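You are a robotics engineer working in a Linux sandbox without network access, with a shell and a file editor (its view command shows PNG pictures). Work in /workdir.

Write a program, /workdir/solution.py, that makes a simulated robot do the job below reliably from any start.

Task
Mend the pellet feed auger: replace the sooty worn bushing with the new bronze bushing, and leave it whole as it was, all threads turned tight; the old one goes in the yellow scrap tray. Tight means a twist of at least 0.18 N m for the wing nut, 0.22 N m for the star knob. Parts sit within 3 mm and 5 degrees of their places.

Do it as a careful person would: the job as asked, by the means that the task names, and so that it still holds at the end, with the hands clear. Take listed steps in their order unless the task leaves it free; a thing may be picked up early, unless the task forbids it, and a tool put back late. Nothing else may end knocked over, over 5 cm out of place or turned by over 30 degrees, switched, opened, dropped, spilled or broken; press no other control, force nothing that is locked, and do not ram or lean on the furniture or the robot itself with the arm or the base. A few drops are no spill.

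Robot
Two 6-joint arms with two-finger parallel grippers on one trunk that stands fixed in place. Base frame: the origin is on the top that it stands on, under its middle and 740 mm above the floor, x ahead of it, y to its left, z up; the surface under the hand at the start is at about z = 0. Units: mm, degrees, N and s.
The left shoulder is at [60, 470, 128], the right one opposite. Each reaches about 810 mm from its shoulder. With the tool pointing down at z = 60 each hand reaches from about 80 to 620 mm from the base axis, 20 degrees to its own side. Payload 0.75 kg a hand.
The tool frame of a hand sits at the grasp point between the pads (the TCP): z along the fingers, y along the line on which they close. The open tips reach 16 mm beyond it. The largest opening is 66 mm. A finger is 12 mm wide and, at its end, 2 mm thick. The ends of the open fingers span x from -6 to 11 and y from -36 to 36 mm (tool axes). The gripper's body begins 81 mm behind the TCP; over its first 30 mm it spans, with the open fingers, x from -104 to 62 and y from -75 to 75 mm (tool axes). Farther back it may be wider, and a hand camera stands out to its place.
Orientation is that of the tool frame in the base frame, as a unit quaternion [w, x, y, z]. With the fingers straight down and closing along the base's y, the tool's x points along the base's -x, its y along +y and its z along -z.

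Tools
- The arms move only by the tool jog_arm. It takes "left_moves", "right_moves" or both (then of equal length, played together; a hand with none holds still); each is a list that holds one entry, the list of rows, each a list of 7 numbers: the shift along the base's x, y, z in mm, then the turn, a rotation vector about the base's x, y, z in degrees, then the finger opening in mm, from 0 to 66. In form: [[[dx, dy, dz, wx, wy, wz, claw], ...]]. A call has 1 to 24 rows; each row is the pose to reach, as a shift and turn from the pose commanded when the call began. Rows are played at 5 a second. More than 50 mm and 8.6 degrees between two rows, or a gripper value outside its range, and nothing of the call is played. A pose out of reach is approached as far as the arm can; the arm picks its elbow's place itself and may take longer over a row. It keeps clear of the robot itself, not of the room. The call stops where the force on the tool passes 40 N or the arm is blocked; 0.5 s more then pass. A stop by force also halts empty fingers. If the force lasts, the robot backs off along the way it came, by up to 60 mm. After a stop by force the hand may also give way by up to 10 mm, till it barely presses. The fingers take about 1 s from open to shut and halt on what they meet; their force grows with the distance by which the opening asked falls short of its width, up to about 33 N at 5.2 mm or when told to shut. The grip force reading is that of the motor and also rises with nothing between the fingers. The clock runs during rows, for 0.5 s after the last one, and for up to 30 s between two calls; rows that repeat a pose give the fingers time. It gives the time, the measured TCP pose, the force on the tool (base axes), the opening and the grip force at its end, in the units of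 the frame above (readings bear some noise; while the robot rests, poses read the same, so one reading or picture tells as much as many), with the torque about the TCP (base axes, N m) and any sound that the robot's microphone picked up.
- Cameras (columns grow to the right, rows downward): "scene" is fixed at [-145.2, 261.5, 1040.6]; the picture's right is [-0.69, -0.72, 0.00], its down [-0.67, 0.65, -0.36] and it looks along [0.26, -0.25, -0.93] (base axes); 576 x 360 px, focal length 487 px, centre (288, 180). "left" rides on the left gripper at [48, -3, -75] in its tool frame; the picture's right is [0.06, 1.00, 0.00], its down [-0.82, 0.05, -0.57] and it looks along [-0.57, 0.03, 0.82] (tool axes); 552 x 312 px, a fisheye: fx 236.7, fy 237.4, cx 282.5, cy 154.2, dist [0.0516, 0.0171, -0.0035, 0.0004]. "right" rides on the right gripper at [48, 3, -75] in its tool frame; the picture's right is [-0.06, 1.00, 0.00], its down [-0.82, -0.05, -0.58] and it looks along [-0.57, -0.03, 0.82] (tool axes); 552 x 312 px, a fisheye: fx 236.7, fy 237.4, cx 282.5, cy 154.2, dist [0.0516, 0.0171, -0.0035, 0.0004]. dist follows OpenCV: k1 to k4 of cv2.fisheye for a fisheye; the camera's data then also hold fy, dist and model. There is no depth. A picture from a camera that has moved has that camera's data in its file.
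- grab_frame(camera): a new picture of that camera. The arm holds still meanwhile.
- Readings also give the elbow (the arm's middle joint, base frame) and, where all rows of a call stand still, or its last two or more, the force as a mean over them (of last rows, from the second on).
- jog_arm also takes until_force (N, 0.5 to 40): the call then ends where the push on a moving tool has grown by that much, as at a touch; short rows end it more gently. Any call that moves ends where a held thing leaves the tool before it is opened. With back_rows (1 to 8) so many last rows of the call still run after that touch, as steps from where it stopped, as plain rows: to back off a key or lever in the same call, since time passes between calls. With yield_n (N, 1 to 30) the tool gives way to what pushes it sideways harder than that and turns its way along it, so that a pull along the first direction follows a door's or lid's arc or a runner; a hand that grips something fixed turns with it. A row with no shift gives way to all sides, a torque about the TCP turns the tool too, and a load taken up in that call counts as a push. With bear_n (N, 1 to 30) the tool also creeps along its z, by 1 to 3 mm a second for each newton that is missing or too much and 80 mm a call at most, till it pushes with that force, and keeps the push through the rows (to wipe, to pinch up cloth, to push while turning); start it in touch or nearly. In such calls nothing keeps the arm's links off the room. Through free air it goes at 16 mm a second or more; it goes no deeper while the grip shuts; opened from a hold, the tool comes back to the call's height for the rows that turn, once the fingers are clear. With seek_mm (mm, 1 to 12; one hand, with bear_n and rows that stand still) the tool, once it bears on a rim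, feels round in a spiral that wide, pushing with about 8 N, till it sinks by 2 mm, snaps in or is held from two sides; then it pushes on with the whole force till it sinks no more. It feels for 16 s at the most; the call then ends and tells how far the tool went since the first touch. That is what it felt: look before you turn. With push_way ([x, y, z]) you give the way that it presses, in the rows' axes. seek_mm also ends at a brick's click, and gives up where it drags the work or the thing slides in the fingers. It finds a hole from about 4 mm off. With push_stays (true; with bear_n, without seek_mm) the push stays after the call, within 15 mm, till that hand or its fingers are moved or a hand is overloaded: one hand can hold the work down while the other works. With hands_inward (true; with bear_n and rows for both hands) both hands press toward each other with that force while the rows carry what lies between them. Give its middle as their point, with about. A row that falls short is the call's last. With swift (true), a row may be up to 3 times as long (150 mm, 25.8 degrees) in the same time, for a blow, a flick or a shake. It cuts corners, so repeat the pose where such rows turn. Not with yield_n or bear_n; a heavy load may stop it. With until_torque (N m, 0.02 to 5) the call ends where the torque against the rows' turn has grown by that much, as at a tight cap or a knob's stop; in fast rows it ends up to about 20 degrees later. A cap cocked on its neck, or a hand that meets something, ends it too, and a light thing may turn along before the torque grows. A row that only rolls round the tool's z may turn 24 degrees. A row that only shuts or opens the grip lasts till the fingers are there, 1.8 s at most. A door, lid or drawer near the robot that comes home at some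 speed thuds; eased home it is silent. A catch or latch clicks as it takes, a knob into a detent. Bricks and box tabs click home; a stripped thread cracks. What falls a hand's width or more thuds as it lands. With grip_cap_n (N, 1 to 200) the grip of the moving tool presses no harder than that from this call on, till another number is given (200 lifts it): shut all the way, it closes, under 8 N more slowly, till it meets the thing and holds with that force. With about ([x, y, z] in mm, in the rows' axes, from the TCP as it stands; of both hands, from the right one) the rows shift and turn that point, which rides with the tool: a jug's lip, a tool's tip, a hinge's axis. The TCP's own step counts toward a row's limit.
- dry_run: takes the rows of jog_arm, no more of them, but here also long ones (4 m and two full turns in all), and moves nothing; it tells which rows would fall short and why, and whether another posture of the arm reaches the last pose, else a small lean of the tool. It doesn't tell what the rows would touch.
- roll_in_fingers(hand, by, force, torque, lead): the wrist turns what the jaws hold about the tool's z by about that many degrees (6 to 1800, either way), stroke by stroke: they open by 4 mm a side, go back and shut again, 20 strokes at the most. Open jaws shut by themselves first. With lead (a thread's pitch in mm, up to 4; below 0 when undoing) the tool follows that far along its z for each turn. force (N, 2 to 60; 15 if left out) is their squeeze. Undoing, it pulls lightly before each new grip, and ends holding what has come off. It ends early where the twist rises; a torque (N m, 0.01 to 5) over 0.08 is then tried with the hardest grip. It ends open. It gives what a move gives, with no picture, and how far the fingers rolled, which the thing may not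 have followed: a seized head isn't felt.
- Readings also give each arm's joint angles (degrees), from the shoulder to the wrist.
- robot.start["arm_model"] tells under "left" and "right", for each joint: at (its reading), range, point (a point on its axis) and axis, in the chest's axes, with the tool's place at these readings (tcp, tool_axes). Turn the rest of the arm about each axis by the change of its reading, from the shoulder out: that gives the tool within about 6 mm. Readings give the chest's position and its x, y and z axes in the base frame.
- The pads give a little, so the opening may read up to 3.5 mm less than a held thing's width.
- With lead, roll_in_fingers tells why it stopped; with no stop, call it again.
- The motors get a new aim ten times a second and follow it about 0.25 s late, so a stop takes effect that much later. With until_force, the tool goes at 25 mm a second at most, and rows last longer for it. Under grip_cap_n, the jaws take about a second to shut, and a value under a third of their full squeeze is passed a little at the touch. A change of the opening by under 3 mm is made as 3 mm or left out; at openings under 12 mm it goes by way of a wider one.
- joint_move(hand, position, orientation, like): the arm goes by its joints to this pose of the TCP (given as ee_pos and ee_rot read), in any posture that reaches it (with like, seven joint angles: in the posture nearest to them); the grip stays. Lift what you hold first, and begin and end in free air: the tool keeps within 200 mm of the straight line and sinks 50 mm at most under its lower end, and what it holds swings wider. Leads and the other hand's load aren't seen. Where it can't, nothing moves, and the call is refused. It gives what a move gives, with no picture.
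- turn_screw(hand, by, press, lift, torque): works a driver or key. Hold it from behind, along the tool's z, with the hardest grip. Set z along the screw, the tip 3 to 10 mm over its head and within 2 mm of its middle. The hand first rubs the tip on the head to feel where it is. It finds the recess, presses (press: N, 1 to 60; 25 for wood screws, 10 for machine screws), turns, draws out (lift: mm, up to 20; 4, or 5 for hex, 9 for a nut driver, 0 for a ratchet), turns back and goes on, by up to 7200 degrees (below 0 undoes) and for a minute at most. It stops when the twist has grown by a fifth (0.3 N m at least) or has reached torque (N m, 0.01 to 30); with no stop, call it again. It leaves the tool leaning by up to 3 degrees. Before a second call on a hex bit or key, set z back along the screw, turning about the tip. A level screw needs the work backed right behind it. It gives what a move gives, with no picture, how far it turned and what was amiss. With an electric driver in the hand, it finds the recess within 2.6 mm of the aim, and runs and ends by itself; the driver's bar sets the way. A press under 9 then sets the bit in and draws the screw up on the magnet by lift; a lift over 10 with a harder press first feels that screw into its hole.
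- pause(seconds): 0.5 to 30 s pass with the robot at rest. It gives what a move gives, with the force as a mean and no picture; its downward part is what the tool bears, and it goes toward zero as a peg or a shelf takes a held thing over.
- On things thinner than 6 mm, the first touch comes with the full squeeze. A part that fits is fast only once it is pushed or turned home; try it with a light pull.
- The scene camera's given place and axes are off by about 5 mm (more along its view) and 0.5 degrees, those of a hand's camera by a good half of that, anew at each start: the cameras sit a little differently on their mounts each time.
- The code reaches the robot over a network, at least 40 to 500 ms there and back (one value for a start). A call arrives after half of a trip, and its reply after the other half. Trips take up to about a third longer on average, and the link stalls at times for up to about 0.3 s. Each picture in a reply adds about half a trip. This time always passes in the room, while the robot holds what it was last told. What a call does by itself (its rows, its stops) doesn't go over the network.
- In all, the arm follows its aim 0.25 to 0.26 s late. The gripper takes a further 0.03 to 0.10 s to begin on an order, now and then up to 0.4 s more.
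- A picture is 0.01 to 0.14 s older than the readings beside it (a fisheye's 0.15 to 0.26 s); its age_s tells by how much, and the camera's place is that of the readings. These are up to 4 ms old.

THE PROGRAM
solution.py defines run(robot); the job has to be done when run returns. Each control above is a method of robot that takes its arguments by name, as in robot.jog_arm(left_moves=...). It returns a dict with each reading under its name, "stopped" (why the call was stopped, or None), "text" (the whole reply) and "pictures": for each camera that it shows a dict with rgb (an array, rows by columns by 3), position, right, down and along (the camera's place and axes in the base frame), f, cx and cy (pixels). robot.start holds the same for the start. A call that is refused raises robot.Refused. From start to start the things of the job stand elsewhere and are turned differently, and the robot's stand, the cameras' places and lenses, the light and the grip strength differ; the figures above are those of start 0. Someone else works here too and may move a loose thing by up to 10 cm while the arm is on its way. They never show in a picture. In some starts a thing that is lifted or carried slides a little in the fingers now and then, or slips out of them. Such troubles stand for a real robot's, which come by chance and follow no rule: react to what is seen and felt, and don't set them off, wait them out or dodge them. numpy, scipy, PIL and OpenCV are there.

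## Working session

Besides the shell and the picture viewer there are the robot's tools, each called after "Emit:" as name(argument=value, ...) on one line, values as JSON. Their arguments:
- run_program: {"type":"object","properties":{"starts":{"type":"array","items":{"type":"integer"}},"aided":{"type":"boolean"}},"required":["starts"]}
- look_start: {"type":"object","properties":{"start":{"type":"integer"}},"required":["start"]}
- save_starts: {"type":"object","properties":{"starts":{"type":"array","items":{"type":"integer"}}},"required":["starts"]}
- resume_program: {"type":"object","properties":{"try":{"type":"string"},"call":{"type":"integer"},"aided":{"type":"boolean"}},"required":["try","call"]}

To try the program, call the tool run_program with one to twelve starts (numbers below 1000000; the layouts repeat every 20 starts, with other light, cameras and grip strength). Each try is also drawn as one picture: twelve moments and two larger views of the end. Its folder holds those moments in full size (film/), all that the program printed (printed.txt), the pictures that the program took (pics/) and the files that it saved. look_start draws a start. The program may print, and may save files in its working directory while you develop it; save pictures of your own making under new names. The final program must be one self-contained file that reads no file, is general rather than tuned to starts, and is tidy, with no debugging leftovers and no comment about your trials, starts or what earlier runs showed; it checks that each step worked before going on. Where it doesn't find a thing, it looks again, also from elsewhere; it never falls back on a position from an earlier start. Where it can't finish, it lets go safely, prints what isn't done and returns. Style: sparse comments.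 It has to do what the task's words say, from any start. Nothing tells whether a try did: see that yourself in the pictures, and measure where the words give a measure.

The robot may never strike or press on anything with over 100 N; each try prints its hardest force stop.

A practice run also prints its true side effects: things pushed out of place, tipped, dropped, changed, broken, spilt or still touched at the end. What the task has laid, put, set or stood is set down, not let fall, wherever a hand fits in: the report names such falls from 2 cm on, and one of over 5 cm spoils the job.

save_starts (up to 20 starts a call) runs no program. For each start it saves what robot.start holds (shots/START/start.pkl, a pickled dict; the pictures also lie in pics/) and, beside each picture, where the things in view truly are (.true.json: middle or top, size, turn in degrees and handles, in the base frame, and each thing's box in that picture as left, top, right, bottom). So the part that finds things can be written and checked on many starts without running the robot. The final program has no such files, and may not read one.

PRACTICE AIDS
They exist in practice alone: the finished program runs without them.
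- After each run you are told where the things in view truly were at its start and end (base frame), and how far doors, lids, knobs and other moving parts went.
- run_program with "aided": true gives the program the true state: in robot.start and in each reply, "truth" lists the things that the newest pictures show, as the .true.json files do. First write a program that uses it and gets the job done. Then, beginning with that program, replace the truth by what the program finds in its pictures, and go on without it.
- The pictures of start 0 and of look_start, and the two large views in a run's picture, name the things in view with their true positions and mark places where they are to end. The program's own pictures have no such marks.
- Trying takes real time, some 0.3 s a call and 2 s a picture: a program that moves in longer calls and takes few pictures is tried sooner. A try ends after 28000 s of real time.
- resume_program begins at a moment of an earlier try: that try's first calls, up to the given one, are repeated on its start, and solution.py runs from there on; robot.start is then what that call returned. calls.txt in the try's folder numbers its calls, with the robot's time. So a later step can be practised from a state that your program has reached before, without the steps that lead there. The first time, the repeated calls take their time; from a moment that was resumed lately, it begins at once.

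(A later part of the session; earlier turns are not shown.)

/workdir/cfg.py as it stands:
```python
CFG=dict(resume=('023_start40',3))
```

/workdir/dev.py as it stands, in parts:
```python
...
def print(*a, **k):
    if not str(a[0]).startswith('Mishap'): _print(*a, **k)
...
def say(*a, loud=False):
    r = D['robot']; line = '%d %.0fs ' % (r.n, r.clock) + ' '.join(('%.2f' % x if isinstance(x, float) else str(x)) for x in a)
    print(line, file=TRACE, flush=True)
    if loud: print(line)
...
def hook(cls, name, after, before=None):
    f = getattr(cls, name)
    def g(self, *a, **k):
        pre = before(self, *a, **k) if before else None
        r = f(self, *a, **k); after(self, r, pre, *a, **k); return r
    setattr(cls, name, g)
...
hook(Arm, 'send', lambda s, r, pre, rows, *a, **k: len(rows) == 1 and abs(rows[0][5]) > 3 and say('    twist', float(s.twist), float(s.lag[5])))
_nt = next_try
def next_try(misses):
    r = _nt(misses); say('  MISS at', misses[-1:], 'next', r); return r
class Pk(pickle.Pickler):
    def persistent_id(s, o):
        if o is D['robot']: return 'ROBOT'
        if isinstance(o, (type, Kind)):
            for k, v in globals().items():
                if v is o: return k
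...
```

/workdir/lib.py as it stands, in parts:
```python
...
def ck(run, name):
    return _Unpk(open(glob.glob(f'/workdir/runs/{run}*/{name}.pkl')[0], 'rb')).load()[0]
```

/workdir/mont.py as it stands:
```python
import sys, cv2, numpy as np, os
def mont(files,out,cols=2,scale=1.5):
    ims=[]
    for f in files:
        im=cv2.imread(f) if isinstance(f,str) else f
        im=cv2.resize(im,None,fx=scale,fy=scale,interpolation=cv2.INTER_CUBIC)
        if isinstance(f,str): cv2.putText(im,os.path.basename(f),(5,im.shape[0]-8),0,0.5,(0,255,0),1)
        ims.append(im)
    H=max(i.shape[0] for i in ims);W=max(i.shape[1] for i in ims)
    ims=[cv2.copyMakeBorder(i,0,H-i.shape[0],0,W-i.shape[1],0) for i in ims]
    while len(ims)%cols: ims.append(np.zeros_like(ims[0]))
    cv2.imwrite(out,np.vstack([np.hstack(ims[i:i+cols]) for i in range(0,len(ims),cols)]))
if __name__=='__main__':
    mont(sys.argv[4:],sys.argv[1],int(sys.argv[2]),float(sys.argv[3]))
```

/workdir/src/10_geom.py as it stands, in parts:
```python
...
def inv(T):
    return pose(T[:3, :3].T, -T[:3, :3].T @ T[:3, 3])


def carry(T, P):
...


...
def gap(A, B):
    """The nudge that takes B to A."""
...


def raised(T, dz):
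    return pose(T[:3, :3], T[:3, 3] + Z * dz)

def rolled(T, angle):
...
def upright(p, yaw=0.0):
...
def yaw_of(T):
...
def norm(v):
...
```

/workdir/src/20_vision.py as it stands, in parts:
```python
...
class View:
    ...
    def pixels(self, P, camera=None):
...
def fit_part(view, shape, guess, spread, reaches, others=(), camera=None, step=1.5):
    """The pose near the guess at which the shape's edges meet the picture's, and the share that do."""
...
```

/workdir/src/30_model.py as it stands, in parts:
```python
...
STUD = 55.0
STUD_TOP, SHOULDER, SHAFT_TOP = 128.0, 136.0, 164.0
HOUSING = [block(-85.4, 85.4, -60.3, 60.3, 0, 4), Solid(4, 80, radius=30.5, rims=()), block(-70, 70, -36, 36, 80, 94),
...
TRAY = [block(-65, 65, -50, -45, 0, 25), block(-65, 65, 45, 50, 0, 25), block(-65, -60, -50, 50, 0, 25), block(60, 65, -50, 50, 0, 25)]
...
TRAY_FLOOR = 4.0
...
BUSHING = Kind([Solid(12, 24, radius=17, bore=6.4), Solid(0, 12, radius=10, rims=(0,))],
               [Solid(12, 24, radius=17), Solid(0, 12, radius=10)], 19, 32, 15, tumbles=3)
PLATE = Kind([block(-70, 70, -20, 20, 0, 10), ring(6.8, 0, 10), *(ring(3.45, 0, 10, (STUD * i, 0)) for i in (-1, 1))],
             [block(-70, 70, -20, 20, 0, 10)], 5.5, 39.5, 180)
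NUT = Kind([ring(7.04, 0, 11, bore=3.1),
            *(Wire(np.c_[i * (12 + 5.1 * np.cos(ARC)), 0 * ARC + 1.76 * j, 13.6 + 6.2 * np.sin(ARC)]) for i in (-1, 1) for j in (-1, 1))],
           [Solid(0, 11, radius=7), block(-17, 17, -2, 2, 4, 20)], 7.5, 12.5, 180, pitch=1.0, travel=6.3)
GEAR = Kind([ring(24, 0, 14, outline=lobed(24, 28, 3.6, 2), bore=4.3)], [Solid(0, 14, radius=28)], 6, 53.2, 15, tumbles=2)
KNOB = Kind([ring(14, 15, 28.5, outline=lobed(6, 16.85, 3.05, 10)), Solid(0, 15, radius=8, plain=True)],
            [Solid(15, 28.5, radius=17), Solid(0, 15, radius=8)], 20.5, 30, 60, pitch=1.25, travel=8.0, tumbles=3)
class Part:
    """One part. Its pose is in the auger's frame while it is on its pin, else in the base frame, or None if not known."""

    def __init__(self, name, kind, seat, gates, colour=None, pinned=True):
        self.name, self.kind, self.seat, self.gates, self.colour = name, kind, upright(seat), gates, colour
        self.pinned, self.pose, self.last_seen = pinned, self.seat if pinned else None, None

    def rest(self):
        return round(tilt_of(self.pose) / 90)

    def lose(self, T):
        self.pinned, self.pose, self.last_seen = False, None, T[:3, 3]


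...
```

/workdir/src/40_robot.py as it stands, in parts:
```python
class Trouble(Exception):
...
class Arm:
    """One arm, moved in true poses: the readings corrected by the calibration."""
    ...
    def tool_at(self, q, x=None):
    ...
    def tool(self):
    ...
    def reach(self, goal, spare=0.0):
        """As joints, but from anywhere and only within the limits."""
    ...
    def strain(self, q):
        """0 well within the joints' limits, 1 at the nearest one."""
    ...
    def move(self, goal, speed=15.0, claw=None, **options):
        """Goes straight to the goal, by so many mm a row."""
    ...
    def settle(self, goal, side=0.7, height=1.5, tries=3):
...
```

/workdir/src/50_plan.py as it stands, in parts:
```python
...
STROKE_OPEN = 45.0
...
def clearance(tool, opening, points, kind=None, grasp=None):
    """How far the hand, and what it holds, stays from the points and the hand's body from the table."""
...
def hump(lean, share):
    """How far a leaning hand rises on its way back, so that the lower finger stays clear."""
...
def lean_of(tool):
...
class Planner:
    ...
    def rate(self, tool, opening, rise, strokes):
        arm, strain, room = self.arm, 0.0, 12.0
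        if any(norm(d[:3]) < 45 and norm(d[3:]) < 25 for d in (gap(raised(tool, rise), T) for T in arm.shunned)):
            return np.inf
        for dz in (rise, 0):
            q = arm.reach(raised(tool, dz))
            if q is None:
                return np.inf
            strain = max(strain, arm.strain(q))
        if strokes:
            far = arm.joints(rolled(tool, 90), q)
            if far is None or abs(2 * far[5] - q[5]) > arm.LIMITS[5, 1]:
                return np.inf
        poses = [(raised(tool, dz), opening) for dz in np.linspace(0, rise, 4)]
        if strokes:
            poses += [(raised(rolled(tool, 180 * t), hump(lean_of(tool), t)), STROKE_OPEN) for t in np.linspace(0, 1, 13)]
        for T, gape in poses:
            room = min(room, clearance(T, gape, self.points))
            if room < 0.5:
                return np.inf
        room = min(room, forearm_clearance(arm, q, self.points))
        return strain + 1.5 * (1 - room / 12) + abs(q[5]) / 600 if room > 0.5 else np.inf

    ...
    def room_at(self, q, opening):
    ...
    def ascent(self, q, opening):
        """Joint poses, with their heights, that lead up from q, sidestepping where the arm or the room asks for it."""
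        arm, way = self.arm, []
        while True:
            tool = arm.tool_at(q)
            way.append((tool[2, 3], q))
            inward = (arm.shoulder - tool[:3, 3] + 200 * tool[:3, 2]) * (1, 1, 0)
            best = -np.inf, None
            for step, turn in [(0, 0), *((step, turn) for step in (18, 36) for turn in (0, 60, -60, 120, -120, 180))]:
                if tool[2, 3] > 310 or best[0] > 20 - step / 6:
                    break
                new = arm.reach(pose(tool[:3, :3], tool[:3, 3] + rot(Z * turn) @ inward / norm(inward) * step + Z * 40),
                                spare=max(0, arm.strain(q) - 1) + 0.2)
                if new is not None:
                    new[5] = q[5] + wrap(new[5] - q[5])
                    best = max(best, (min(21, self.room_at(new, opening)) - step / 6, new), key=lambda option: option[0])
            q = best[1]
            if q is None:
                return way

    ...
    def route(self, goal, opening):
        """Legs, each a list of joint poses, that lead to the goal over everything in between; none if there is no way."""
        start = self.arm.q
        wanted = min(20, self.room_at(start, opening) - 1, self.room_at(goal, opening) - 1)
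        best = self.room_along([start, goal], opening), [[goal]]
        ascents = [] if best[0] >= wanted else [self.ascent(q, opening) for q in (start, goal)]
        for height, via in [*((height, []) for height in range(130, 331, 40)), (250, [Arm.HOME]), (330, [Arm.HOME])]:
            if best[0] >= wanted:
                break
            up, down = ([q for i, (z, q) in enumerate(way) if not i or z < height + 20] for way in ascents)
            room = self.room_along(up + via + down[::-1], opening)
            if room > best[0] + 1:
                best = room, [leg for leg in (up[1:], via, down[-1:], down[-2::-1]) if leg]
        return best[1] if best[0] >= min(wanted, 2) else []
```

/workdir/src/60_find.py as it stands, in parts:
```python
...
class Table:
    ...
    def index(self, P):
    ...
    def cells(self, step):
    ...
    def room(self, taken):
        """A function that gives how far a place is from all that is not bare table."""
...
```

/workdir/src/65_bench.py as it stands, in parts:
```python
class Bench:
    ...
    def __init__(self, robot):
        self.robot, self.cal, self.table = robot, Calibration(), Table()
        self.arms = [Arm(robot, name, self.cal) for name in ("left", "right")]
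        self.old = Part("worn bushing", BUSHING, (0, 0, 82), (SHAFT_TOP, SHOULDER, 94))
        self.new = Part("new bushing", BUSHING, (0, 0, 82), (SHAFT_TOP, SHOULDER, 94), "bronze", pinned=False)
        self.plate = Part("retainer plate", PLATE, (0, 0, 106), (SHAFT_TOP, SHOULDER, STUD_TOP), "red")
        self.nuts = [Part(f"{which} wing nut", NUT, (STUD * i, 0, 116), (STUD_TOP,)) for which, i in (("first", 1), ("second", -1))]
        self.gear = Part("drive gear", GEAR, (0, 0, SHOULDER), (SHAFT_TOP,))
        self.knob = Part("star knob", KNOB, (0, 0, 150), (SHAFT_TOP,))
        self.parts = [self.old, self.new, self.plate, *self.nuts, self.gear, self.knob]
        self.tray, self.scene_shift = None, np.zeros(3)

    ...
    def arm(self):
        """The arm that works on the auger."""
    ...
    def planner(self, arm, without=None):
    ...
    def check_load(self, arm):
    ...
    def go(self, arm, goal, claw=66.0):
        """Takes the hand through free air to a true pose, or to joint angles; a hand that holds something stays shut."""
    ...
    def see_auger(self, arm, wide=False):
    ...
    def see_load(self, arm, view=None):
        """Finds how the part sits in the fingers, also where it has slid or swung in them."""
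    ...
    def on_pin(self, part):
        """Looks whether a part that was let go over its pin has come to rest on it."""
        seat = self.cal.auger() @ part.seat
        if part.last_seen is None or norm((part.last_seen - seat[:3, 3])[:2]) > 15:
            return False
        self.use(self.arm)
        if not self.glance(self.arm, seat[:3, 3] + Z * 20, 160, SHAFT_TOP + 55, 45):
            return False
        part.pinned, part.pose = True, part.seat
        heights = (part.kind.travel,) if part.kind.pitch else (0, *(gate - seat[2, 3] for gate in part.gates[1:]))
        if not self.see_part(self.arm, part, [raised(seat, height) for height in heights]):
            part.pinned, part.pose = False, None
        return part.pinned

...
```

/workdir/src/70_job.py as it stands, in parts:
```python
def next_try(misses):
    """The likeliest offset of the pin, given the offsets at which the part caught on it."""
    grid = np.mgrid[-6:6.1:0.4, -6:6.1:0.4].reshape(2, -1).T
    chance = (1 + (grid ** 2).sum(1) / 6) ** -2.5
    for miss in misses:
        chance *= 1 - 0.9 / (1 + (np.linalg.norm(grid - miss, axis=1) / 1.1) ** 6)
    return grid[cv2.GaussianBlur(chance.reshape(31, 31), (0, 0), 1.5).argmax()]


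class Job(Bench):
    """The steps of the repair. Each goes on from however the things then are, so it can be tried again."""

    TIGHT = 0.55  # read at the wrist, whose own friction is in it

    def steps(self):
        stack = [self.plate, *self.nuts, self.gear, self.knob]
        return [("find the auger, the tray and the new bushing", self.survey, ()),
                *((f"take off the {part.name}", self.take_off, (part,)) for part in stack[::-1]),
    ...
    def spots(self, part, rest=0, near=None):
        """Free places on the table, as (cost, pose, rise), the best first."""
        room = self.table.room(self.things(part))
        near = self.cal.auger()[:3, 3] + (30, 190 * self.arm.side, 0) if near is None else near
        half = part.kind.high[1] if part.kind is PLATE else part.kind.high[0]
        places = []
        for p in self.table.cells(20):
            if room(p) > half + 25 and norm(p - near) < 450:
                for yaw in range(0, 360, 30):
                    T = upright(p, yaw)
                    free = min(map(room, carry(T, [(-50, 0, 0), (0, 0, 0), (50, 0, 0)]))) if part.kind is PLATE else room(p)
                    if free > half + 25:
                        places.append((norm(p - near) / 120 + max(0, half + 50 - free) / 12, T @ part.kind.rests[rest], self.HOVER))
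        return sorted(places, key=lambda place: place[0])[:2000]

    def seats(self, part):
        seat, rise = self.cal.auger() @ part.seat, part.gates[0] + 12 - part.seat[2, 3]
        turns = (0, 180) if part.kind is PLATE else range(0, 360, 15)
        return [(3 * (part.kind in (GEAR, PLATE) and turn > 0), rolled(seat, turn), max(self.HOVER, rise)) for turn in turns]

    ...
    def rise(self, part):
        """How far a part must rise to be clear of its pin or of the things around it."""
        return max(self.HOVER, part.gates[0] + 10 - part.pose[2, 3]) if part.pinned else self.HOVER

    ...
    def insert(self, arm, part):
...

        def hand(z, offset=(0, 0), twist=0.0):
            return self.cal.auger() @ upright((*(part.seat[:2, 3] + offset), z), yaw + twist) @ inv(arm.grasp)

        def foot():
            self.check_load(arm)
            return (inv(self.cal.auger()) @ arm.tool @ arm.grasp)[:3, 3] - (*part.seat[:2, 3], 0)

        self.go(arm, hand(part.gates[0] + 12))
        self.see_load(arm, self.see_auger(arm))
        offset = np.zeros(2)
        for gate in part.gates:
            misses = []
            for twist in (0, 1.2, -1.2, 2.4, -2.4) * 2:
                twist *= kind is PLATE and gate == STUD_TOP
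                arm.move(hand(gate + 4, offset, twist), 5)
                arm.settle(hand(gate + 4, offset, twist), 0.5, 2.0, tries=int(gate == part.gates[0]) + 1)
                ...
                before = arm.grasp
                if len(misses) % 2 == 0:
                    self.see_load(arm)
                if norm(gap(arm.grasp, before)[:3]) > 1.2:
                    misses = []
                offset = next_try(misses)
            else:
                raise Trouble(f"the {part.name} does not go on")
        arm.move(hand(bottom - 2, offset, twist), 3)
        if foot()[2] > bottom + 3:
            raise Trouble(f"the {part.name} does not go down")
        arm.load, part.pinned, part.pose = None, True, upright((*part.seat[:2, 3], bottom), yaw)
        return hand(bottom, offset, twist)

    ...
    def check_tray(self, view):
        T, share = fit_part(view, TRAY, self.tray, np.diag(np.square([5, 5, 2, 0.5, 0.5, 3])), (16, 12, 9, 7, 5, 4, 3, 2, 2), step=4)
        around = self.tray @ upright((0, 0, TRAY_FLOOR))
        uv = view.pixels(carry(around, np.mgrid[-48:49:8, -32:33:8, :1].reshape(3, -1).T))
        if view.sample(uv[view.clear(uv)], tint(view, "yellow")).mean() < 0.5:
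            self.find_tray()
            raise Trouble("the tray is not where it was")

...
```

View /workdir/runs/024_start40/film.png

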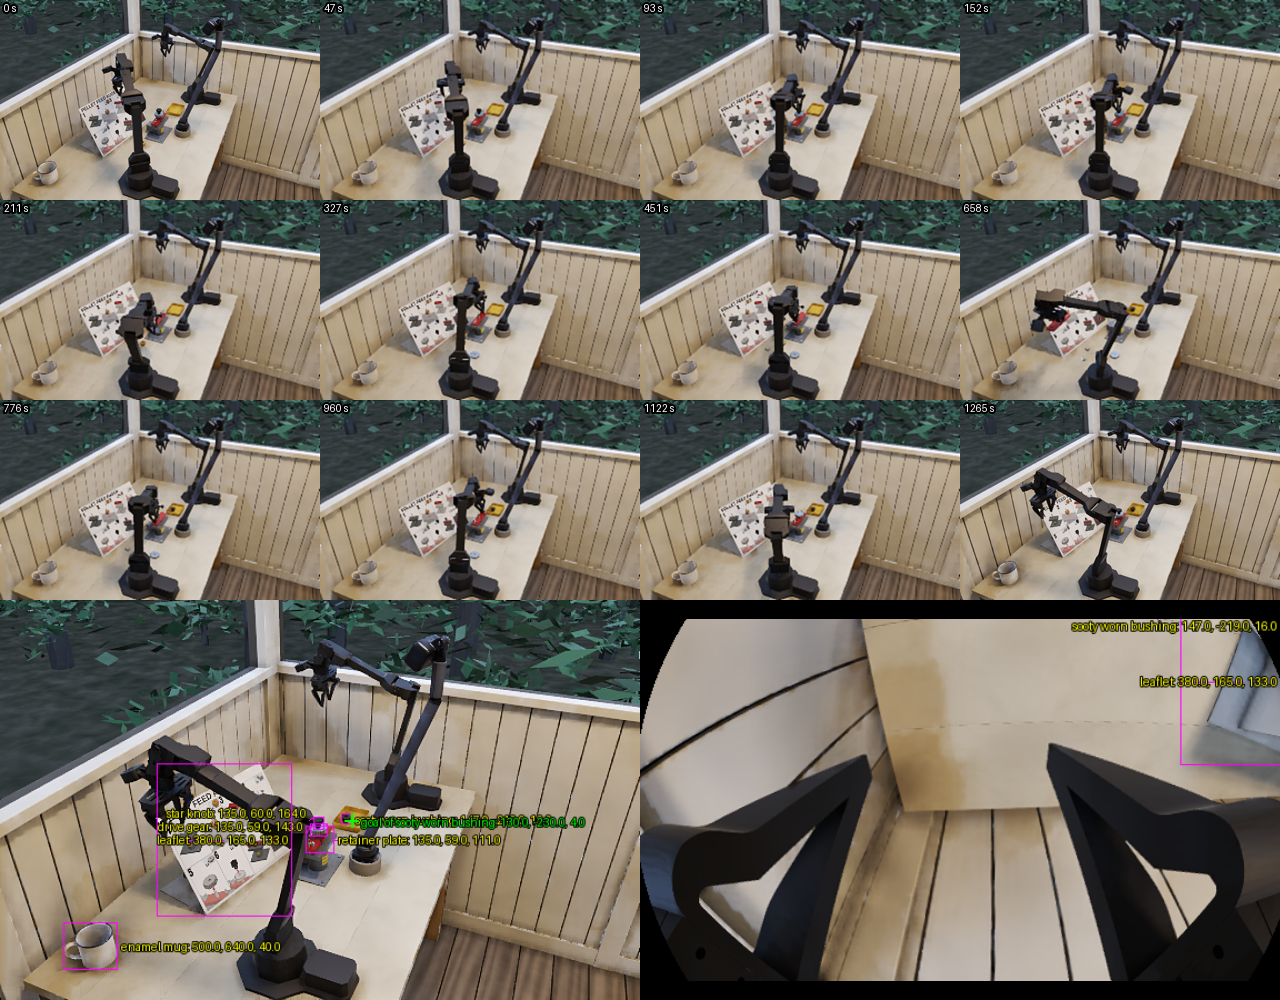

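```bash
cd /workdir && awk '($1>=302 && $1<=331) || ($1>=572 && $1<=588)' runs/024_start40/trace.txt | grep -e ' mv' -e MIS -e shut | cut -c1-150 | sed 's/  */ /g'; cat > /tmp/a.py <<'EOF'
exec(open('/workdir/lib.py').read())
import time
for name in ('mis_264','mis_363'):
    job=ck('024',name);arm=job.arm;T=arm.shunned[-1];q=arm.reach(T,spare=.4);pl=job.planner(arm);op=arm.opening if arm.load else max(arm.opening,33)
    print(name,arm.tool[:3,3],arm.q,'->',T[:3,3],yaw_of(T),lean_of(T),q,pl.room_at(arm.q,op),pl.room_at(q,op))
    A=[pl.ascent(x,op) for x in (arm.q,q)]
    for w in A: print('  ',[(arm.tool_at(x)[:3,3].round().tolist(),round(pl.room_at(x,op))) for z,x in w])
    a,b=A[0][-1][1],A[1][-1][1]
    print(np.array([pl.room_at(x,op) for x in np.linspace(a,b,20)]).round())
    print(np.array([pl.room_at(x,op) for x in np.linspace(a,Arm.HOME,20)]).round(),np.array([pl.room_at(x,op) for x in np.linspace(Arm.HOME,b,20)]).round())
job=ck('024','mis_474');arm=job.arm;pl=job.planner(arm);part=arm.load
for c,seat,rise in job.seats(part):
    T=seat@inv(arm.grasp);q=arm.reach(T,spare=2);q2=arm.reach(raised(T,rise),spare=2)
    if q is not None and q2 is not None and arm.strain(q)<1.6: print(round(yaw_of(T)),q,round(arm.strain(q),2),round(arm.strain(q2),2),min(clearance(raised(rolled(T,180*t),hump(lean_of(T),t)),STROKE_OPEN,pl.points) for t in np.linspace(0,1,13)))
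EOF
python3 /tmp/a.py
```

```text
303 590s mv [180.6 205.5 32.2] y75 t12 err [-0.1 -1.3 0.8 -0.3 -0.1 0.1] op 52.10 F [ 1.2 -0.7 4.1] tw -0.04
304 591s mv [179.4 207.9 30.4] y75 t12 err [-1.3 1.1 -1.1 0.4 0.2 0. ] op 52.10 F [-2.1 1.9 0.5] tw 0.10
305 592s mv [180.5 207.8 30.6] y75 t12 err [-0.2 1. -0.9 0.3 0.1 -0.1] op 52.10 F [-0.1 0.3 -6.5] tw -0.06
306 593s mv [181.1 207. 31.8] y75 t12 err [0.4 0.2 0.3 0.2 0.1 0.1] op 52.10 F [ 0.2 1.2 -6.7] tw -0.02
307 594s shut new bushing 31.20
308 596s mv [182.9 205.8 67.5] y76 t12 err [-0. 0.7 -0.6 0.1 0.2 0.4] op 31.20 F [-0.1 0.5 -6.8] tw 0.04
311 601s mv [174.1 222.2 226.4] y76 t12 err [ 0.3 1.2 -1.5 0.1 0.2 0. ] op 31.20 F [ 0.1 -1.2 -5.8] tw 0.03
312 603s mv [136. 60.4 208.2] y0 t12 err [-2.7 -1.1 -0.8 -0.3 0. -0.3] op 31.20 F [-3.9 10.2 -5.5] tw -0.01
315 606s mv [140.5 59.8 201.5] y0 t13 err [ 1.3 -1.8 0.8 -0.6 -0.4 -0.3] op 31.20 F [ 0.8 -1.7 4.7] tw 0.02
316 607s mv [139.6 62.1 199.9] y1 t13 err [ 0.5 0.6 -0.8 0.2 0.2 0.1] op 31.20 F [-0.3 1.1 0.6] tw -0.00
317 608s mv [139. 61.9 199.6] y1 t13 err [-0.1 0.4 -1.1 0.3 0.1 0.2] op 31.20 F [-2.5 6.9 -5.8] tw -0.00
318 610s mv [139.5 59.3 192.8] y0 t13 err [ 0.3 -2.2 1.5 -0.6 -0.3 -0.2] op 31.20 F [ 1.8 -6.6 2.4] tw 0.01
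319 612s mv [140.1 58.7 182.1] y1 t13 err [ 0.5 -0.3 9.4 -1.1 0.2 -0.1] op 30.80 F [ 0.8 0.7 17.2] tw -0.01
320 613s mv [140. 58.7 182. ] y1 t13 err [ 0.3 -0.3 9.3 -1.1 -0.1 0.3] op 30.80 F [ 0.4 5.2 14.9] tw 0.01
321 616s mv [139.8 58.5 175. ] y0 t13 err [ 0.2 -0.5 11.8 -1.8 -0.5 -0.2] op 30.80 F [ 0.7 4.9 22.5] tw 0.01
322 617s mv [138.4 59.8 176.9] y1 t13 err [-1.4 1.3 -3.1 0.6 -0. 0.1] op 30.80 F [ 1. -0.4 -7.3] tw -0.00
322 617s MISS at [array([-4. , -0.9])] next [0. 0.]
323 618s mv [140.5 62.1 171.9] y1 t13 err [ 1.3 0.6 -0.8 0.1 0. 0.1] op 30.80 F [-3.3 10.1 -3.8] tw 0.01
324 619s mv [137.2 61.2 172.2] y0 t13 err [-1.9 -0.3 -0.5 0.1 0. -0.2] op 30.80 F [-2.4 8.8 -4.5] tw -0.00
325 620s mv [139.8 59.8 161.9] y0 t13 err [ 0.6 -1.7 -1.3 -0.4 -0.1 -0.3] op 30.80 F [ 0.8 -2.2 3.8] tw -0.00
326 623s mv [139.2 60.8 130.4] y0 t13 err [-0.6 1.3 -0.3 -0.2 0.1 -0.5] op 30.80 F [-0.5 2.2 6.7] tw -0.02
327 624s mv [139.2 60.8 130. ] y0 t13 err [-0.6 1.2 -0.7 0. -0.1 -0.2] op 30.80 F [-3.6 12.6 -1.9] tw 0.02
328 625s mv [139.3 60.6 118.6] y0 t13 err [-0.5 1. -2.6 0.1 0. -0.5] op 30.80 F [-0.1 4.9 5.4] tw -0.07
329 627s mv [139.3 60.6 110.8] y1 t13 err [ 0. -0. -1.9 0.1 0.3 0.2] op 30.80 F [-0.4 -0.7 8.7] tw -0.02
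331 630s mv [141.1 59.8 146.6] y1 t13 err [ 1.5 -0.7 0.7 -0. -0.3 -0. ] op 44.80 F [ 0. -0.6 -5.4] tw 0.02
573 1092s mv [142.8 62.9 187.7] y30 t12 err [ 0. 0.5 1.1 -0. -0. 0.3] op 53.20 F [ 0.6 -2.6 3.7] tw -0.02
574 1094s mv [142.7 63. 187.4] y30 t12 err [-0.1 0.6 0.8 -0. -0. 0.3] op 53.20 F [-0.9 0.4 0.6] tw -0.01
575 1094s mv [143. 61.6 185.8] y30 t12 err [ 0.2 -0.8 -0.8 -0.1 0.1 0.2] op 53.20 F [-1. 6.5 -1.9] tw -0.05
576 1096s mv [143.4 61.7 178.2] y30 t12 err [ 0.6 -0.6 1. 0.2 0.1 0.1] op 53.20 F [ 0. -1.2 3.8] tw 0.00
577 1099s mv [142.9 61.6 164.9] y30 t12 err [-0.5 -0.2 12.2 -1. -0.1 -0. ] op 53.20 F [ 1.1 2.7 21.5] tw -0.01
577 1099s MISHAP 11 the drive gear does not go down
578 1100s mv [143. 61.4 184.7] y30 t12 err [ 0.1 -0.2 -0.2 0.2 -0.3 0.2] op 53.20 F [ 1.5 -3.6 -2.9] tw -0.01
579 1101s mv [143.8 61.4 203.8] y30 t12 err [ 0.8 -0. -0.9 -0.2 -0.2 -0. ] op 53.20 F [ 0.4 -0.3 -6.7] tw 0.01
580 1102s mv [142.2 62.5 197.1] y30 t12 err [-0.6 0.2 2.5 -0.2 -0.1 -0.3] op 53.20 F [-0.4 -0.3 3.3] tw -0.02
583 1106s mv [142.5 62.6 184.4] y30 t13 err [-0. 0.4 0.4 0.2 0. 0.1] op 53.20 F [ 1.5 -2. 3.9] tw -0.00
584 1108s mv [143.1 61.7 175.1] y30 t13 err [ 0.6 -0.4 0.6 0.2 0.1 0.2] op 53.20 F [ 0. -0.7 4.6] tw 0.03
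585 1110s mv [142.8 62.1 150.8] y30 t13 err [-0.2 0.3 0.8 0.2 0.2 0.3] op 53.20 F [ 0.9 -0.2 8.4] tw -0.02
587 1114s mv [143.4 60.8 183.9] y30 t13 err [ 0.2 -1.4 -1.9 0. -0.2 0.1] op 66.10 F [-0.3 -1.4 -6.3] tw 0.02
mis_264 [140.81  67.17 190.73] [ 75.18  -6.96 109.93  10.25  49.59 159.38] -> [305.35 462.95  52.52] 29.917504848935145 29.94281580650673 [ -7.36   8.37 120.89  12.06  79.8   15.89] 9.097759526970439 33.98745907230621
   [([141.0, 67.0, 191.0], 9), ([141.0, 67.0, 231.0], 44), ([141.0, 67.0, 271.0], 76), ([141.0, 67.0, 311.0], 76)]
   [([305.0, 463.0, 53.0], 34), ([305.0, 463.0, 93.0], 18), ([294.0, 477.0, 133.0], 26), ([294.0, 477.0, 173.0], 26), ([294.0, 477.0, 213.0], 28), ([294.0, 477.0, 253.0], 47), ([294.0, 477.0, 293.0], 66)]
[76. 53. 50. 47. 29. 22. 13.  3. -4. -5. -4. -5. -4. -4. -5.  4. 21. 43. 58. 66.]
[76. 53. 57. 55. 53. 49. 43. 35. 25. 15.  5.  3.  5.  3.  7. 10. 14. 31. 47. 70.] [70. 69. 69. 70. 70. 70. 71. 72. 72. 73. 74. 72. 70. 70. 70. 69. 68. 67. 65. 66.]
mis_363 [139.53  66.46 160.71] [ 75.49  -5.57 114.58  11.15  42.96 157.41] -> [220.17 360.88  54.63] 0.5903880471051359 5.999998495134889 [ 31.1  -16.79 143.28   4.41  59.47  27.94] 20.435457656970033 4.329649115964656
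   [([140.0, 66.0, 161.0], 20), ([140.0, 66.0, 201.0], 23), ([140.0, 66.0, 241.0], 53), ([140.0, 66.0, 281.0], 75), ([140.0, 66.0, 321.0], 75)]
   [([220.0, 361.0, 55.0], 4), ([205.0, 370.0, 95.0], 24), ([205.0, 370.0, 135.0], 5), ([173.0, 353.0, 175.0], 15), ([173.0, 353.0, 215.0], 19), ([173.0, 353.0, 255.0], 45), ([173.0, 353.0, 295.0], 81), ([173.0, 353.0, 335.0], 119)]
[ 75.  62.  65.  72.  79.  82.  88.  89.  93.  96. 100.  98.  94.  93.  95.  99. 105. 114. 121. 119.]
[75. 59. 63. 72. 76. 69. 56. 44. 28. 32. 33. 34. 36. 39. 43. 48. 51. 54. 62. 86.] [ 86.  75.  64.  60.  60.  59.  59.  58.  63.  72.  69.  78.  88.  97. 106. 113. 112. 121. 121. 119.]
-16 [76.03 27.19 69.44 10.08 89.31 57.72] 1.37 1.37 2.673337927007168
-1 [75.59 25.17 72.73 11.11 85.57 71.76] 1.15 1.15 3.2658464629974446
14 [75.45 23.09 76.06 11.53 81.63 86.08] 1.08 1.08 2.4377994239775873
29 [ 75.64  21.07  79.22  11.24  77.72 100.86] 1.17 1.17 -0.8012318879896014
44 [ 76.15  19.26  82.02  10.19  74.09 116.21] 1.43 1.43 -2.442048348092978
```

```bash
cd /workdir && python3 - <<'EOF'
import re
def sub(f, a, b, n=1):
    s=open('src/'+f).read(); assert s.count(a)>=1,(f,a); open('src/'+f,'w').write(s.replace(a,b))
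s=open('src/70_job.py').read()
a=s.index('def next_try');b=s.index('class Job(')
s=s[:a]+'''class Pin:
    """Where a pin may be, beside its supposed place, judged by where a part has passed or caught on it."""

    GRID = np.mgrid[-6:6.1:0.3, -6:6.1:0.3].transpose(1, 2, 0)

    def __init__(self):
        self.chance = (1 + (self.GRID ** 2).sum(2) / 6) ** -2.5

    def note(self, offset, play, passed):
        within = 1 / (1 + (np.linalg.norm(self.GRID - offset, axis=2) / (play + (0.8 if passed else 0.4))) ** 6)
        self.chance *= 0.03 + within if passed else 1 - 0.9 * within

    def likeliest(self):
        return self.GRID.reshape(-1, 2)[cv2.GaussianBlur(self.chance, (0, 0), 2).argmax()]


'''+s[b:]
a=s.index('        self.go(arm, hand(part.gates[0] + 12))');b=s.index('        arm.move(hand(bottom - 2')
s=s[:a]+'''        self.go(arm, hand(part.top + 12))
        self.see_load(arm, self.see_auger(arm))
        pin, twist = Pin(), 0.0
        for gate, play in part.gates:
            for n in range(12):
                offset = pin.likeliest()
                if n and kind is PLATE and gate <= STUD_TOP:
                    twist = (0, 1.2, -1.2, 0, 2.4, -2.4)[n % 6]
                if n or gate == part.top or play < 1:
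                    arm.move(hand(gate + 4, offset, twist), 5)
                    arm.settle(hand(gate + 4, offset, twist), 0.5, 2.0, tries=1 + (gate == part.top))
                    self.check_load(arm)
                arm.move(hand(gate - 5.5, offset, twist), 2.5)
                passed = foot()[2] < gate - 2.8
                pin.note(foot()[:2], play, passed)
                if passed:
                    break
                arm.move(raised(arm.tool, 5), 5)
                before = arm.grasp
                if n % 2:
                    self.see_load(arm)
                if norm(gap(arm.grasp, before)[:3]) > 1.2:
                    pin = Pin()
            else:
                raise Trouble(f"the {part.name} does not go on")
        offset = pin.likeliest()
'''+s[b:]
s=s.replace('part.gates[0] + 12 - part.seat','part.top + 12 - part.seat').replace('part.gates[0] + 10 - part.pose','part.top + 10 - part.pose')
s=s.replace('''        T, share = fit_part(view, TRAY, self.tray, np.diag(np.square([5, 5, 2, 0.5, 0.5, 3])), (16, 12, 9, 7, 5, 4, 3, 2, 2), step=4)
        around = self.tray @ upright((0, 0, TRAY_FLOOR))
        uv = view.pixels(carry(around, np.mgrid[-48:49:8, -32:33:8, :1].reshape(3, -1).T))
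''','''        uv = view.pixels(carry(raised(self.tray, TRAY_FLOOR), np.mgrid[-48:49:8, -32:33:8, :1].reshape(3, -1).T))
''')
s=s.replace('''        places = []
        for p in self.table.cells(20):
            if room(p) > half + 25 and norm(p - near) < 450:
''','''        places, tall = [], self.table.obstacles[self.table.obstacles[:, 2] > 160, :2]
        for p in self.table.cells(20):
            if room(p) > half + 25 and norm(p - near) < 450:
                cost = norm(p - near) / 120 + (130 - np.linalg.norm(tall - p[:2], axis=1).min(initial=130)) / 30
''').replace('places.append((norm(p - near) / 120 + max(0','places.append((cost + max(0')
open('src/70_job.py','w').write(s)
sub('30_model.py','''STUD_TOP, SHOULDER, SHAFT_TOP = 128.0, 136.0, 164.0''','''STUD_THREAD, STUD_TOP, SHOULDER, SHAFT_THREAD, SHAFT_TOP = 116.0, 128.0, 136.0, 150.0, 164.0''')
sub('30_model.py','''    """One part. Its pose is in the auger's frame while it is on its pin, else in the base frame, or None if not known."""
''','''    """One part. Its pose is in the auger's frame while it is on its pin, else in the base frame, or None if not known.

    Its gates are the heights at which it may catch on its way down the pin, each with the play that it has there."""
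''')
sub('30_model.py','''        self.pinned, self.pose, self.last_seen = pinned''','''        self.top = gates[0][0]
        self.pinned, self.pose, self.last_seen = pinned''')
s=open('src/65_bench.py').read()
a=s.index('        self.old = Part(');b=s.index('        self.parts = [')
s=s[:a]+'''        shaft = (SHAFT_TOP, 3.0), (SHAFT_THREAD, 2.4)
        self.old = Part("worn bushing", BUSHING, (0, 0, 82), shaft)
        self.new = Part("new bushing", BUSHING, (0, 0, 82), (*shaft, (SHOULDER, 0.5), (94, 0.5)), "bronze", pinned=False)
        self.plate = Part("retainer plate", PLATE, (0, 0, 106), (*shaft, (SHOULDER, 0.8), (STUD_TOP, 0.9), (STUD_THREAD, 1.0)), "red")
        self.nuts = [Part(f"{which} wing nut", NUT, (STUD * i, 0, STUD_THREAD), [(STUD_TOP, 0.7)])
                     for which, i in (("first", 1), ("second", -1))]
        self.gear = Part("drive gear", GEAR, (0, 0, SHOULDER), [(SHAFT_TOP, 0.9), (SHAFT_THREAD, 0.4)])
        self.knob = Part("star knob", KNOB, (0, 0, SHAFT_THREAD), [(SHAFT_TOP, 0.7)])
'''+s[b:]
s=s.replace('for gate in part.gates[1:]))','for gate, _ in part.gates[1:]))')
open('src/65_bench.py','w').write(s)
sub('50_plan.py','q = arm.reach(raised(tool, dz))','q = arm.reach(raised(tool, dz), spare=0.3 if arm.load else 0.0)')
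sub('50_plan.py','if tool[2, 3] > 310 or','if tool[2, 3] > 340 or')
sub('50_plan.py','range(130, 331, 40)), (250, [Arm.HOME]), (330, [Arm.HOME])]','range(130, 371, 40)), (250, [Arm.HOME]), (370, [Arm.HOME])]')
s=open('dev.py').read()
a=s.index('_nt = next_try');b=s.index('class Pk(')
s=s[:a]+"hook(Pin, 'note', lambda s, r, pre, o, play, passed: say('  gate', 'passed' if passed else 'MISS', o, play, 'next', s.likeliest()))\n"+s[b:]
open('dev.py','w').write(s)
EOF
cat > tr.sh <<'EOF'
#!/bin/bash
# tr.sh run [pattern]: short trace
f=$(ls -d /workdir/runs/$1*/trace.txt | head -1)
grep -v -e '    mv' -e 'shut .* nut 12' -e 'shut star knob 29' -e 'auger True 0.[89]' -e 'auger True 1' -e ' twist ' $f | sed 's/  */ /g; s/\[ /[/g; s/ \]/]/g; s/\.0\([],]\)/\1/g' | cut -c1-${2:-170}
EOF
chmod +x tr.sh; echo "CFG=dict()" > cfg.py && ./build.sh dev.py
```

```text
1776 solution.py
```

Emit:
run_program(starts=[41,50], aided=true)

```text
start 41: the program ran to its end; ended at 661 s after 363 calls; force stops 0; side effects: auger plate is still touched; picture: runs/025_start41/film.png
truly, at the start (base frame, mm): new bronze bushing middle [286.0, -25.0, 12.0], turned 1.0 degrees; retainer plate middle [115.0, -110.0, 111.0], turned 90.0 degrees; drive gear middle [115.0, -110.0, 143.0], turned 90.0 degrees; wing nut middle [115.0, -165.0, 126.0], turned 90.0 degrees; wing nut middle [115.0, -55.0, 126.0], turned 90.0 degrees; star knob middle [115.0, -110.0, 164.0], turned 90.0 degrees; yellow scrap tray inside top [120.0, 180.0, 4.0], turned 90.0 degrees
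truly, at the end (base frame, mm): new bronze bushing middle [286.0, -25.0, 12.0], turned 1.0 degrees; retainer plate middle [112.0, -110.0, 199.0], turned 91.0 degrees; drive gear middle [239.0, -303.0, 7.0], turned 180.0 degrees; wing nut middle [260.0, -200.0, 10.0], turned 29.0 degrees; wing nut middle [62.0, -282.0, 10.0], turned 173.0 degrees; star knob middle [141.0, -304.0, 15.0], turned -151.0 degrees; sooty worn bushing middle [115.0, -110.0, 94.0], turned 90.0 degrees; yellow scrap tray inside top [120.0, 180.0, 4.0], turned 90.0 degrees; leaflet middle [-210.0, -82.0, 133.0], turned 82.0 degrees; yellow scrap tray middle [120.0, 180.0, 13.0], turned 90.0 degrees
99 172s MISHAP 0 the arm finds no way to a pose
361 614s MISHAP 5 no place for the retainer plate
362 631s MISHAP 5 no place for the retainer plate
362 631s FAILED 5 take off the retainer plate Trouble('gave up')
real 558 s, cpu 190 s

start 50: the program ran to its end; ended at 1067 s after 683 calls; force stops 0; side effects: none; picture: runs/025_start50/film.png
truly, at the start (base frame, mm): new bronze bushing middle [301.0, 160.0, 12.0], turned 121.0 degrees; retainer plate middle [285.0, 10.0, 111.0], turned -90.0 degrees; drive gear middle [285.0, 10.0, 143.0], turned -90.0 degrees; wing nut middle [285.0, 65.0, 126.0], turned -90.0 degrees; wing nut middle [285.0, -45.0, 126.0], turned -90.0 degrees; star knob middle [285.0, 10.0, 164.0], turned -90.0 degrees; yellow scrap tray inside top [144.0, -152.0, 4.0], turned -176.0 degrees; yellow scrap tray middle [144.0, -152.0, 13.0], turned -176.0 degrees; leaflet middle [570.0, -118.0, 133.0], turned -71.0 degrees
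truly, at the end (base frame, mm): retainer plate middle [284.0, 11.0, 111.0], turned -90.0 degrees; drive gear middle [285.0, 10.0, 143.0], turned -90.0 degrees; wing nut middle [285.0, 65.0, 126.0], turned -89.0 degrees; wing nut middle [285.0, -45.0, 126.0], turned -117.0 degrees; star knob middle [285.0, 10.0, 164.0], turned 45.0 degrees; sooty worn bushing middle [142.0, -153.0, 16.0], turned -154.0 degrees; yellow scrap tray inside top [144.0, -152.0, 4.0], turned -176.0 degrees
157 246s MISHAP 3 the second wing nut does not turn
682 1067s DONE
real 661 s, cpu 62 s
```

```bash
cd /workdir && ./tr.sh 025_start41 | head -60; echo; ./tr.sh 025_start50 | grep -e MIS -e gate -e '!' -e STEP; awk '($1>=148 && $1<=160)' runs/025_start50/trace.txt | cut -c1-150 | sed 's/  */ /g'
```

```text
0 0s STEP 0 find the auger, the tray and the new bushing
18 25s auger True [103.1 -107.6 91.8] [0.6 -0.2 -0.2 2.6 0.9 0.5] [-15.1 33.8 0.]
21 30s pic 5 auger False 0.00 0 corr [0. 0. 0. 0. 0. 0.] at [196.4 6.3 305.9] y75 t10
27 36s pic 7 auger True 0.71 218 corr [0.6 0.1 -0.2 -0.1 -0.1 0.2] at [257.7 -177.5 304.7] y57 t10
33 44s pic 9 auger True 0.74 199 corr [0.6 -0.1 -0. -0.1 -0. 0.] at [279.7 -433.7 331.7] y11 t5
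33 44s tray [97.1 181.6 -0.] y92 t0
33 44s blobs new bushing [0, 5, 6, 7, 8, 9] [276. -12.] [48. 308.] [132. 132.] [60. 132.]
36 54s blobs new bushing [10] [276. -12.]
36 54s pic 10 part new bushing [284.1 -29.8 17.3] y124 t90 moved [-10.9 -17.8 0.3 -0. -0. -56.3] n 26 share 0.39 [([286, -25, 12], 1, 0)]
52 85s blobs new bushing [15] [172. 224.] [176. 144.] [88. 232.]
56 96s blobs new bushing [16] [152. 136.] [168. 196.] [112. 132.]
56 96s pic 16 part new bushing [162. 119.8 17.] y123 t90 moved [-9. -16.2 0. 0. 0. -57.] n 26 share 0.28 [([286, -25, 12], 1, 0)]
61 108s pic 18 auger False 0.00 0 corr [0. 0. 0. 0. 0. 0.] at [195.7 7.2 304.9] y75 t10
67 114s pic 20 auger True 0.72 218 corr [0.3 -0. -0.1 -0.1 -0. 0.] at [258.3 -177.1 305.4] y57 t10
73 121s pic 22 auger True 0.72 258 corr [0.3 -0.2 -0.2 -0.2 0. 0.] at [277.3 -431. 330.4] y11 t5
73 121s blobs new bushing [17, 18, 19, 20, 21, 22] [284. -16.] [48. 308.] [64. 132.] [104. 308.]
76 127s blobs new bushing [23] [288. -16.]
76 127s pic 23 part new bushing [277.4 -34.2 20.1] y60 t90 moved [-29.6 -18.2 3.1 -0. -0. -120.] n 26 share 0.36 [([286, -25, 12], 1, 0)]
80 138s blobs new bushing [24] [164. 224.] [176. 144.] [88. 232.]
85 149s blobs new bushing [25] [148. 260.] [108. 272.] [172. 152.] [60. 132.]
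85 149s pic 25 part new bushing [71.7 148.3 16.] y-121 t90 moved [-7.3 16.3 -1. 0. -0.1 58.7] n 26 share 0.32 [([286, -25, 12], 1, 0)]
97 170s ! jog_arm ['the left upper arm leant on something, up to 38 N', 'hardest press of base, trunk or arm so far: 37 N', 'stopped in row 7 (left hand): the arm was blo
98 171s ! joint_move ['hardest press of base, trunk or arm so far: 37 N']
99 172s ! jog_arm ['the left upper arm leant on something, up to 52 N', 'hardest press of base, trunk or arm so far: 51 N', 'stopped in row 2 (left hand): the arm was blo
99 172s MISHAP 0 the arm finds no way to a pose
100 173s ! joint_move ['the left upper arm leant on something, up to 22 N', 'hardest press of base, trunk or arm so far: 51 N']
101 176s ! jog_arm ['hardest press of base, trunk or arm so far: 51 N']
103 181s ! jog_arm ['hardest press of base, trunk or arm so far: 51 N']
104 182s ! jog_arm ['hardest press of base, trunk or arm so far: 51 N']
105 183s ! pause ['hardest press of base, trunk or arm so far: 51 N']
106 183s pic 30 auger False 0.27 302 corr [0. 0. 0. 0. 0. 0.] at [123.5 -57.6 263.3] y1 t20
107 186s ! jog_arm ['hardest press of base, trunk or arm so far: 51 N']
108 188s ! pause ['hardest press of base, trunk or arm so far: 51 N']
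110 190s ! jog_arm ['hardest press of base, trunk or arm so far: 51 N']
111 192s ! jog_arm ['hardest press of base, trunk or arm so far: 51 N']
112 193s ! jog_arm ['hardest press of base, trunk or arm so far: 51 N']
113 194s ! pause ['hardest press of base, trunk or arm so far: 51 N']
114 194s pic 32 auger True 0.76 437 corr [-0. -0.3 -0.3 -0.2 0. 0.] at [151.5 -131. 223.2] y141 t10
115 196s ! jog_arm ['hardest press of base, trunk or arm so far: 51 N']
116 199s ! jog_arm ['hardest press of base, trunk or arm so far: 51 N']
117 200s ! jog_arm ['hardest press of base, trunk or arm so far: 51 N']
118 201s ! pause ['hardest press of base, trunk or arm so far: 51 N']
119 201s auger True [113.9 -108. 90.2] [-0.6 -0. -0.1 2.5 0.4 0.8] [20.1 -51.3 0.]
120 203s ! jog_arm ['hardest press of base, trunk or arm so far: 51 N']
121 205s ! jog_arm ['hardest press of base, trunk or arm so far: 51 N']
122 206s ! pause ['hardest press of base, trunk or arm so far: 51 N']
123 206s pic 34 auger False 0.00 0 corr [0. 0. 0. 0. 0. 0.] at [197.8 6.7 307.3] y75 t10
124 208s ! jog_arm ['hardest press of base, trunk or arm so far: 51 N']
125 209s ! pause ['hardest press of base, trunk or arm so far: 51 N']
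127 212s ! jog_arm ['hardest press of base, trunk or arm so far: 51 N']
128 213s ! pause ['hardest press of base, trunk or arm so far: 51 N']
129 213s pic 36 auger True 0.74 224 corr [0.3 0. -0.2 -0. -0.1 0.] at [258.1 -176.7 303.3] y57 t10
130 215s ! jog_arm ['hardest press of base, trunk or arm so far: 51 N']
131 216s ! pause ['hardest press of base, trunk or arm so far: 51 N']
133 219s ! jog_arm ['hardest press of base, trunk or arm so far: 51 N']
134 220s ! pause ['hardest press of base, trunk or arm so far: 51 N']
135 220s pic 38 auger True 0.74 247 corr [0.3 -0.2 -0.2 -0.2 -0. -0.] at [277.5 -433.3 329.1] y11 t5
135 220s tray [115.2 184.5 0.] y91 t0
135 220s blobs new bushing [29, 34, 35, 36, 37, 38] [288. -20.] [536. -600.] [148. 236.] [76. 232.]
136 229s ! jog_arm ['hardest press of base, trunk or arm so far: 51 N']

0 0s STEP 0 find the auger, the tray and the new bushing
38 60s STEP 1 take off the star knob
110 176s STEP 2 take off the drive gear
133 207s STEP 3 take off the second wing nut
157 246s ! jog_arm ['stopped in row 4 (left hand): the held thing left the tool; ']
157 246s MISHAP 3 the second wing nut does not turn
223 344s STEP 4 take off the first wing nut
288 456s STEP 5 take off the retainer plate
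312 489s STEP 6 put the worn bushing in the tray
333 524s STEP 7 fit the new bushing
351 551s gate passed [0.6 0.4] 3.00 next [0. 0.]
352 553s gate passed [-0.2 0.8] 2.40 next [0. 0.]
355 556s gate passed [-0.1 -0.1] 0.50 next [0. 0.]
358 560s gate passed [0. -0.3] 0.50 next [0. 0.]
363 565s STEP 8 fit the retainer plate
380 590s gate passed [0.4 0.3] 3.00 next [0. 0.]
381 592s gate passed [-0.1 0.8] 2.40 next [0. 0.]
384 595s gate passed [0.1 0.2] 0.80 next [0. 0.]
387 598s gate passed [0.6 0.3] 0.90 next [0. 0.]
388 600s gate passed [0.5 -0.] 1.00 next [0.3 0.]
393 606s STEP 9 fit the first wing nut
412 631s gate passed [0. -0.2] 0.70 next [0. 0.]
454 723s ! jog_arm ['stopped in row 7 (left hand): the torque grew by the amount asked; ']
460 729s ! jog_arm ["left hand out of reach, approached as far as the arm can: row 1 (row 1: the arm can't take that pose from this posture; short by 0.0 mm and 4.0 degre
463 731s STEP 10 fit the second wing nut
483 760s gate passed [-0.2 -0.3] 0.70 next [0. 0.]
521 848s ! jog_arm ['stopped in row 23 (left hand): the torque grew by the amount asked; ']
526 854s ! jog_arm ['stopped in row 3 (left hand): the torque grew by the amount asked; ']
537 864s ! jog_arm ['left hand out of reach, approached as far as the arm can: row 1 (row 1: the arm is stretched; short by 0.0 mm and 4.0 degrees)']
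540 867s STEP 11 fit the drive gear
561 895s gate passed [-1.6 -1.5] 0.90 next [-0.9 -0.6]
564 898s gate MISS [-1.7 -1.6] 0.40 next [-0.6 -0.6]
568 903s gate MISS [-1.5 -0.9] 0.40 next [-0.3 -0.6]
574 908s gate MISS [-1.7 -1.5] 0.40 next [-0.3 -0.6]
578 912s gate MISS [-1.6 -1.6] 0.40 next [-0.3 -0.6]
583 916s gate MISS [-1.8 -1.3] 0.40 next [-0.3 -0.6]
586 919s gate MISS [-1.7 -1.4] 0.40 next [-0.3 -0.6]
592 924s gate MISS [-1.6 -1.2] 0.40 next [-0.3 -0.6]
596 928s gate passed [-0.6 -0.9] 0.40 next [-0.3 -0.6]
601 934s STEP 12 fit the star knob
622 961s gate passed [-0. 0.2] 0.70 next [0. 0.]
672 1054s ! jog_arm ['stopped in row 3 (left hand): the torque grew by the amount asked; ']
677 1059s ! jog_arm ["left hand out of reach, approached as far as the arm can: row 1 (row 1: the arm can't take that pose from this posture; short by 0.0 mm and 4.0 degr
680 1061s STEP 13 clear the hands
148 233s mv [290.6 -43.7 136.1] y-90 t6 err [-2.3 -1.8 -0.8 0.2 0.1 -0.1] op 44.80 F [ 3. -6. 3.7] tw 0.02
149 234s mv [291.6 -42.3 133.3] y-90 t6 err [-1.3 -0.4 -3.5 0.4 0.2 -0.3] op 44.80 F [ 1.1 -2.8 -3.5] tw 0.03
150 235s mv [291.9 -41.7 134.4] y-90 t6 err [-1. 0.2 -2.4 0.3 0.2 -0. ] op 44.80 F [ 2.8 -7.2 -4.6] tw -0.01
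151 236s shut second wing nut 12.90
152 239s mv [293.5 -41.6 136.8] y90 t6 err [ 0.6 0.3 -0.6 0.1 0. -0.6] op 12.90 F [ 8. -17. 5.7] tw -0.05
153 241s mv [294.5 -42.3 137. ] y-89 t6 err [ 1.6 -0.4 -0.3 -0.2 -0.2 0.3] op 44.80 F [ 5.1 -8.8 3.2] tw 0.03
154 242s mv [293.8 -40.8 135.5] y-90 t6 err [ 0.9 1.1 -1.9 0.4 -0.1 -0. ] op 44.80 F [-0.7 3.9 -5.9] tw 0.00
155 243s mv [293.1 -42.5 139.9] y-90 t6 err [ 0.2 -0.6 2.6 -0.4 -0.1 -0. ] op 44.80 F [ 7.9 -14.4 0.7] tw -0.03
156 244s shut second wing nut 11.80
157 246s ! jog_arm ['stopped in row 4 (left hand): the held thing left the tool; ']
157 246s mv [297.8 -42.7 145. ] y-51 t7 err [ 4.9 -0.8 7.2 0.5 -16.7 -140.6] op 0.00 F [ 5. -11. 3.6] tw -0.03
157 246s MISHAP 3 the second wing nut does not turn
159 248s mv [302.2 -38.9 159.2] y-51 t7 err [-0.9 0.5 -5.5 0.2 0. -0.3] op 14.10 F [-7.9 17.3 -5.7] tw -0.02
160 250s mv [301.1 -39.1 173.8] y-51 t7 err [-1.1 -0.2 -5.4 0.3 0.1 0.1] op 14.10 F [-8.6 18.6 -5.6] tw 0.02
```

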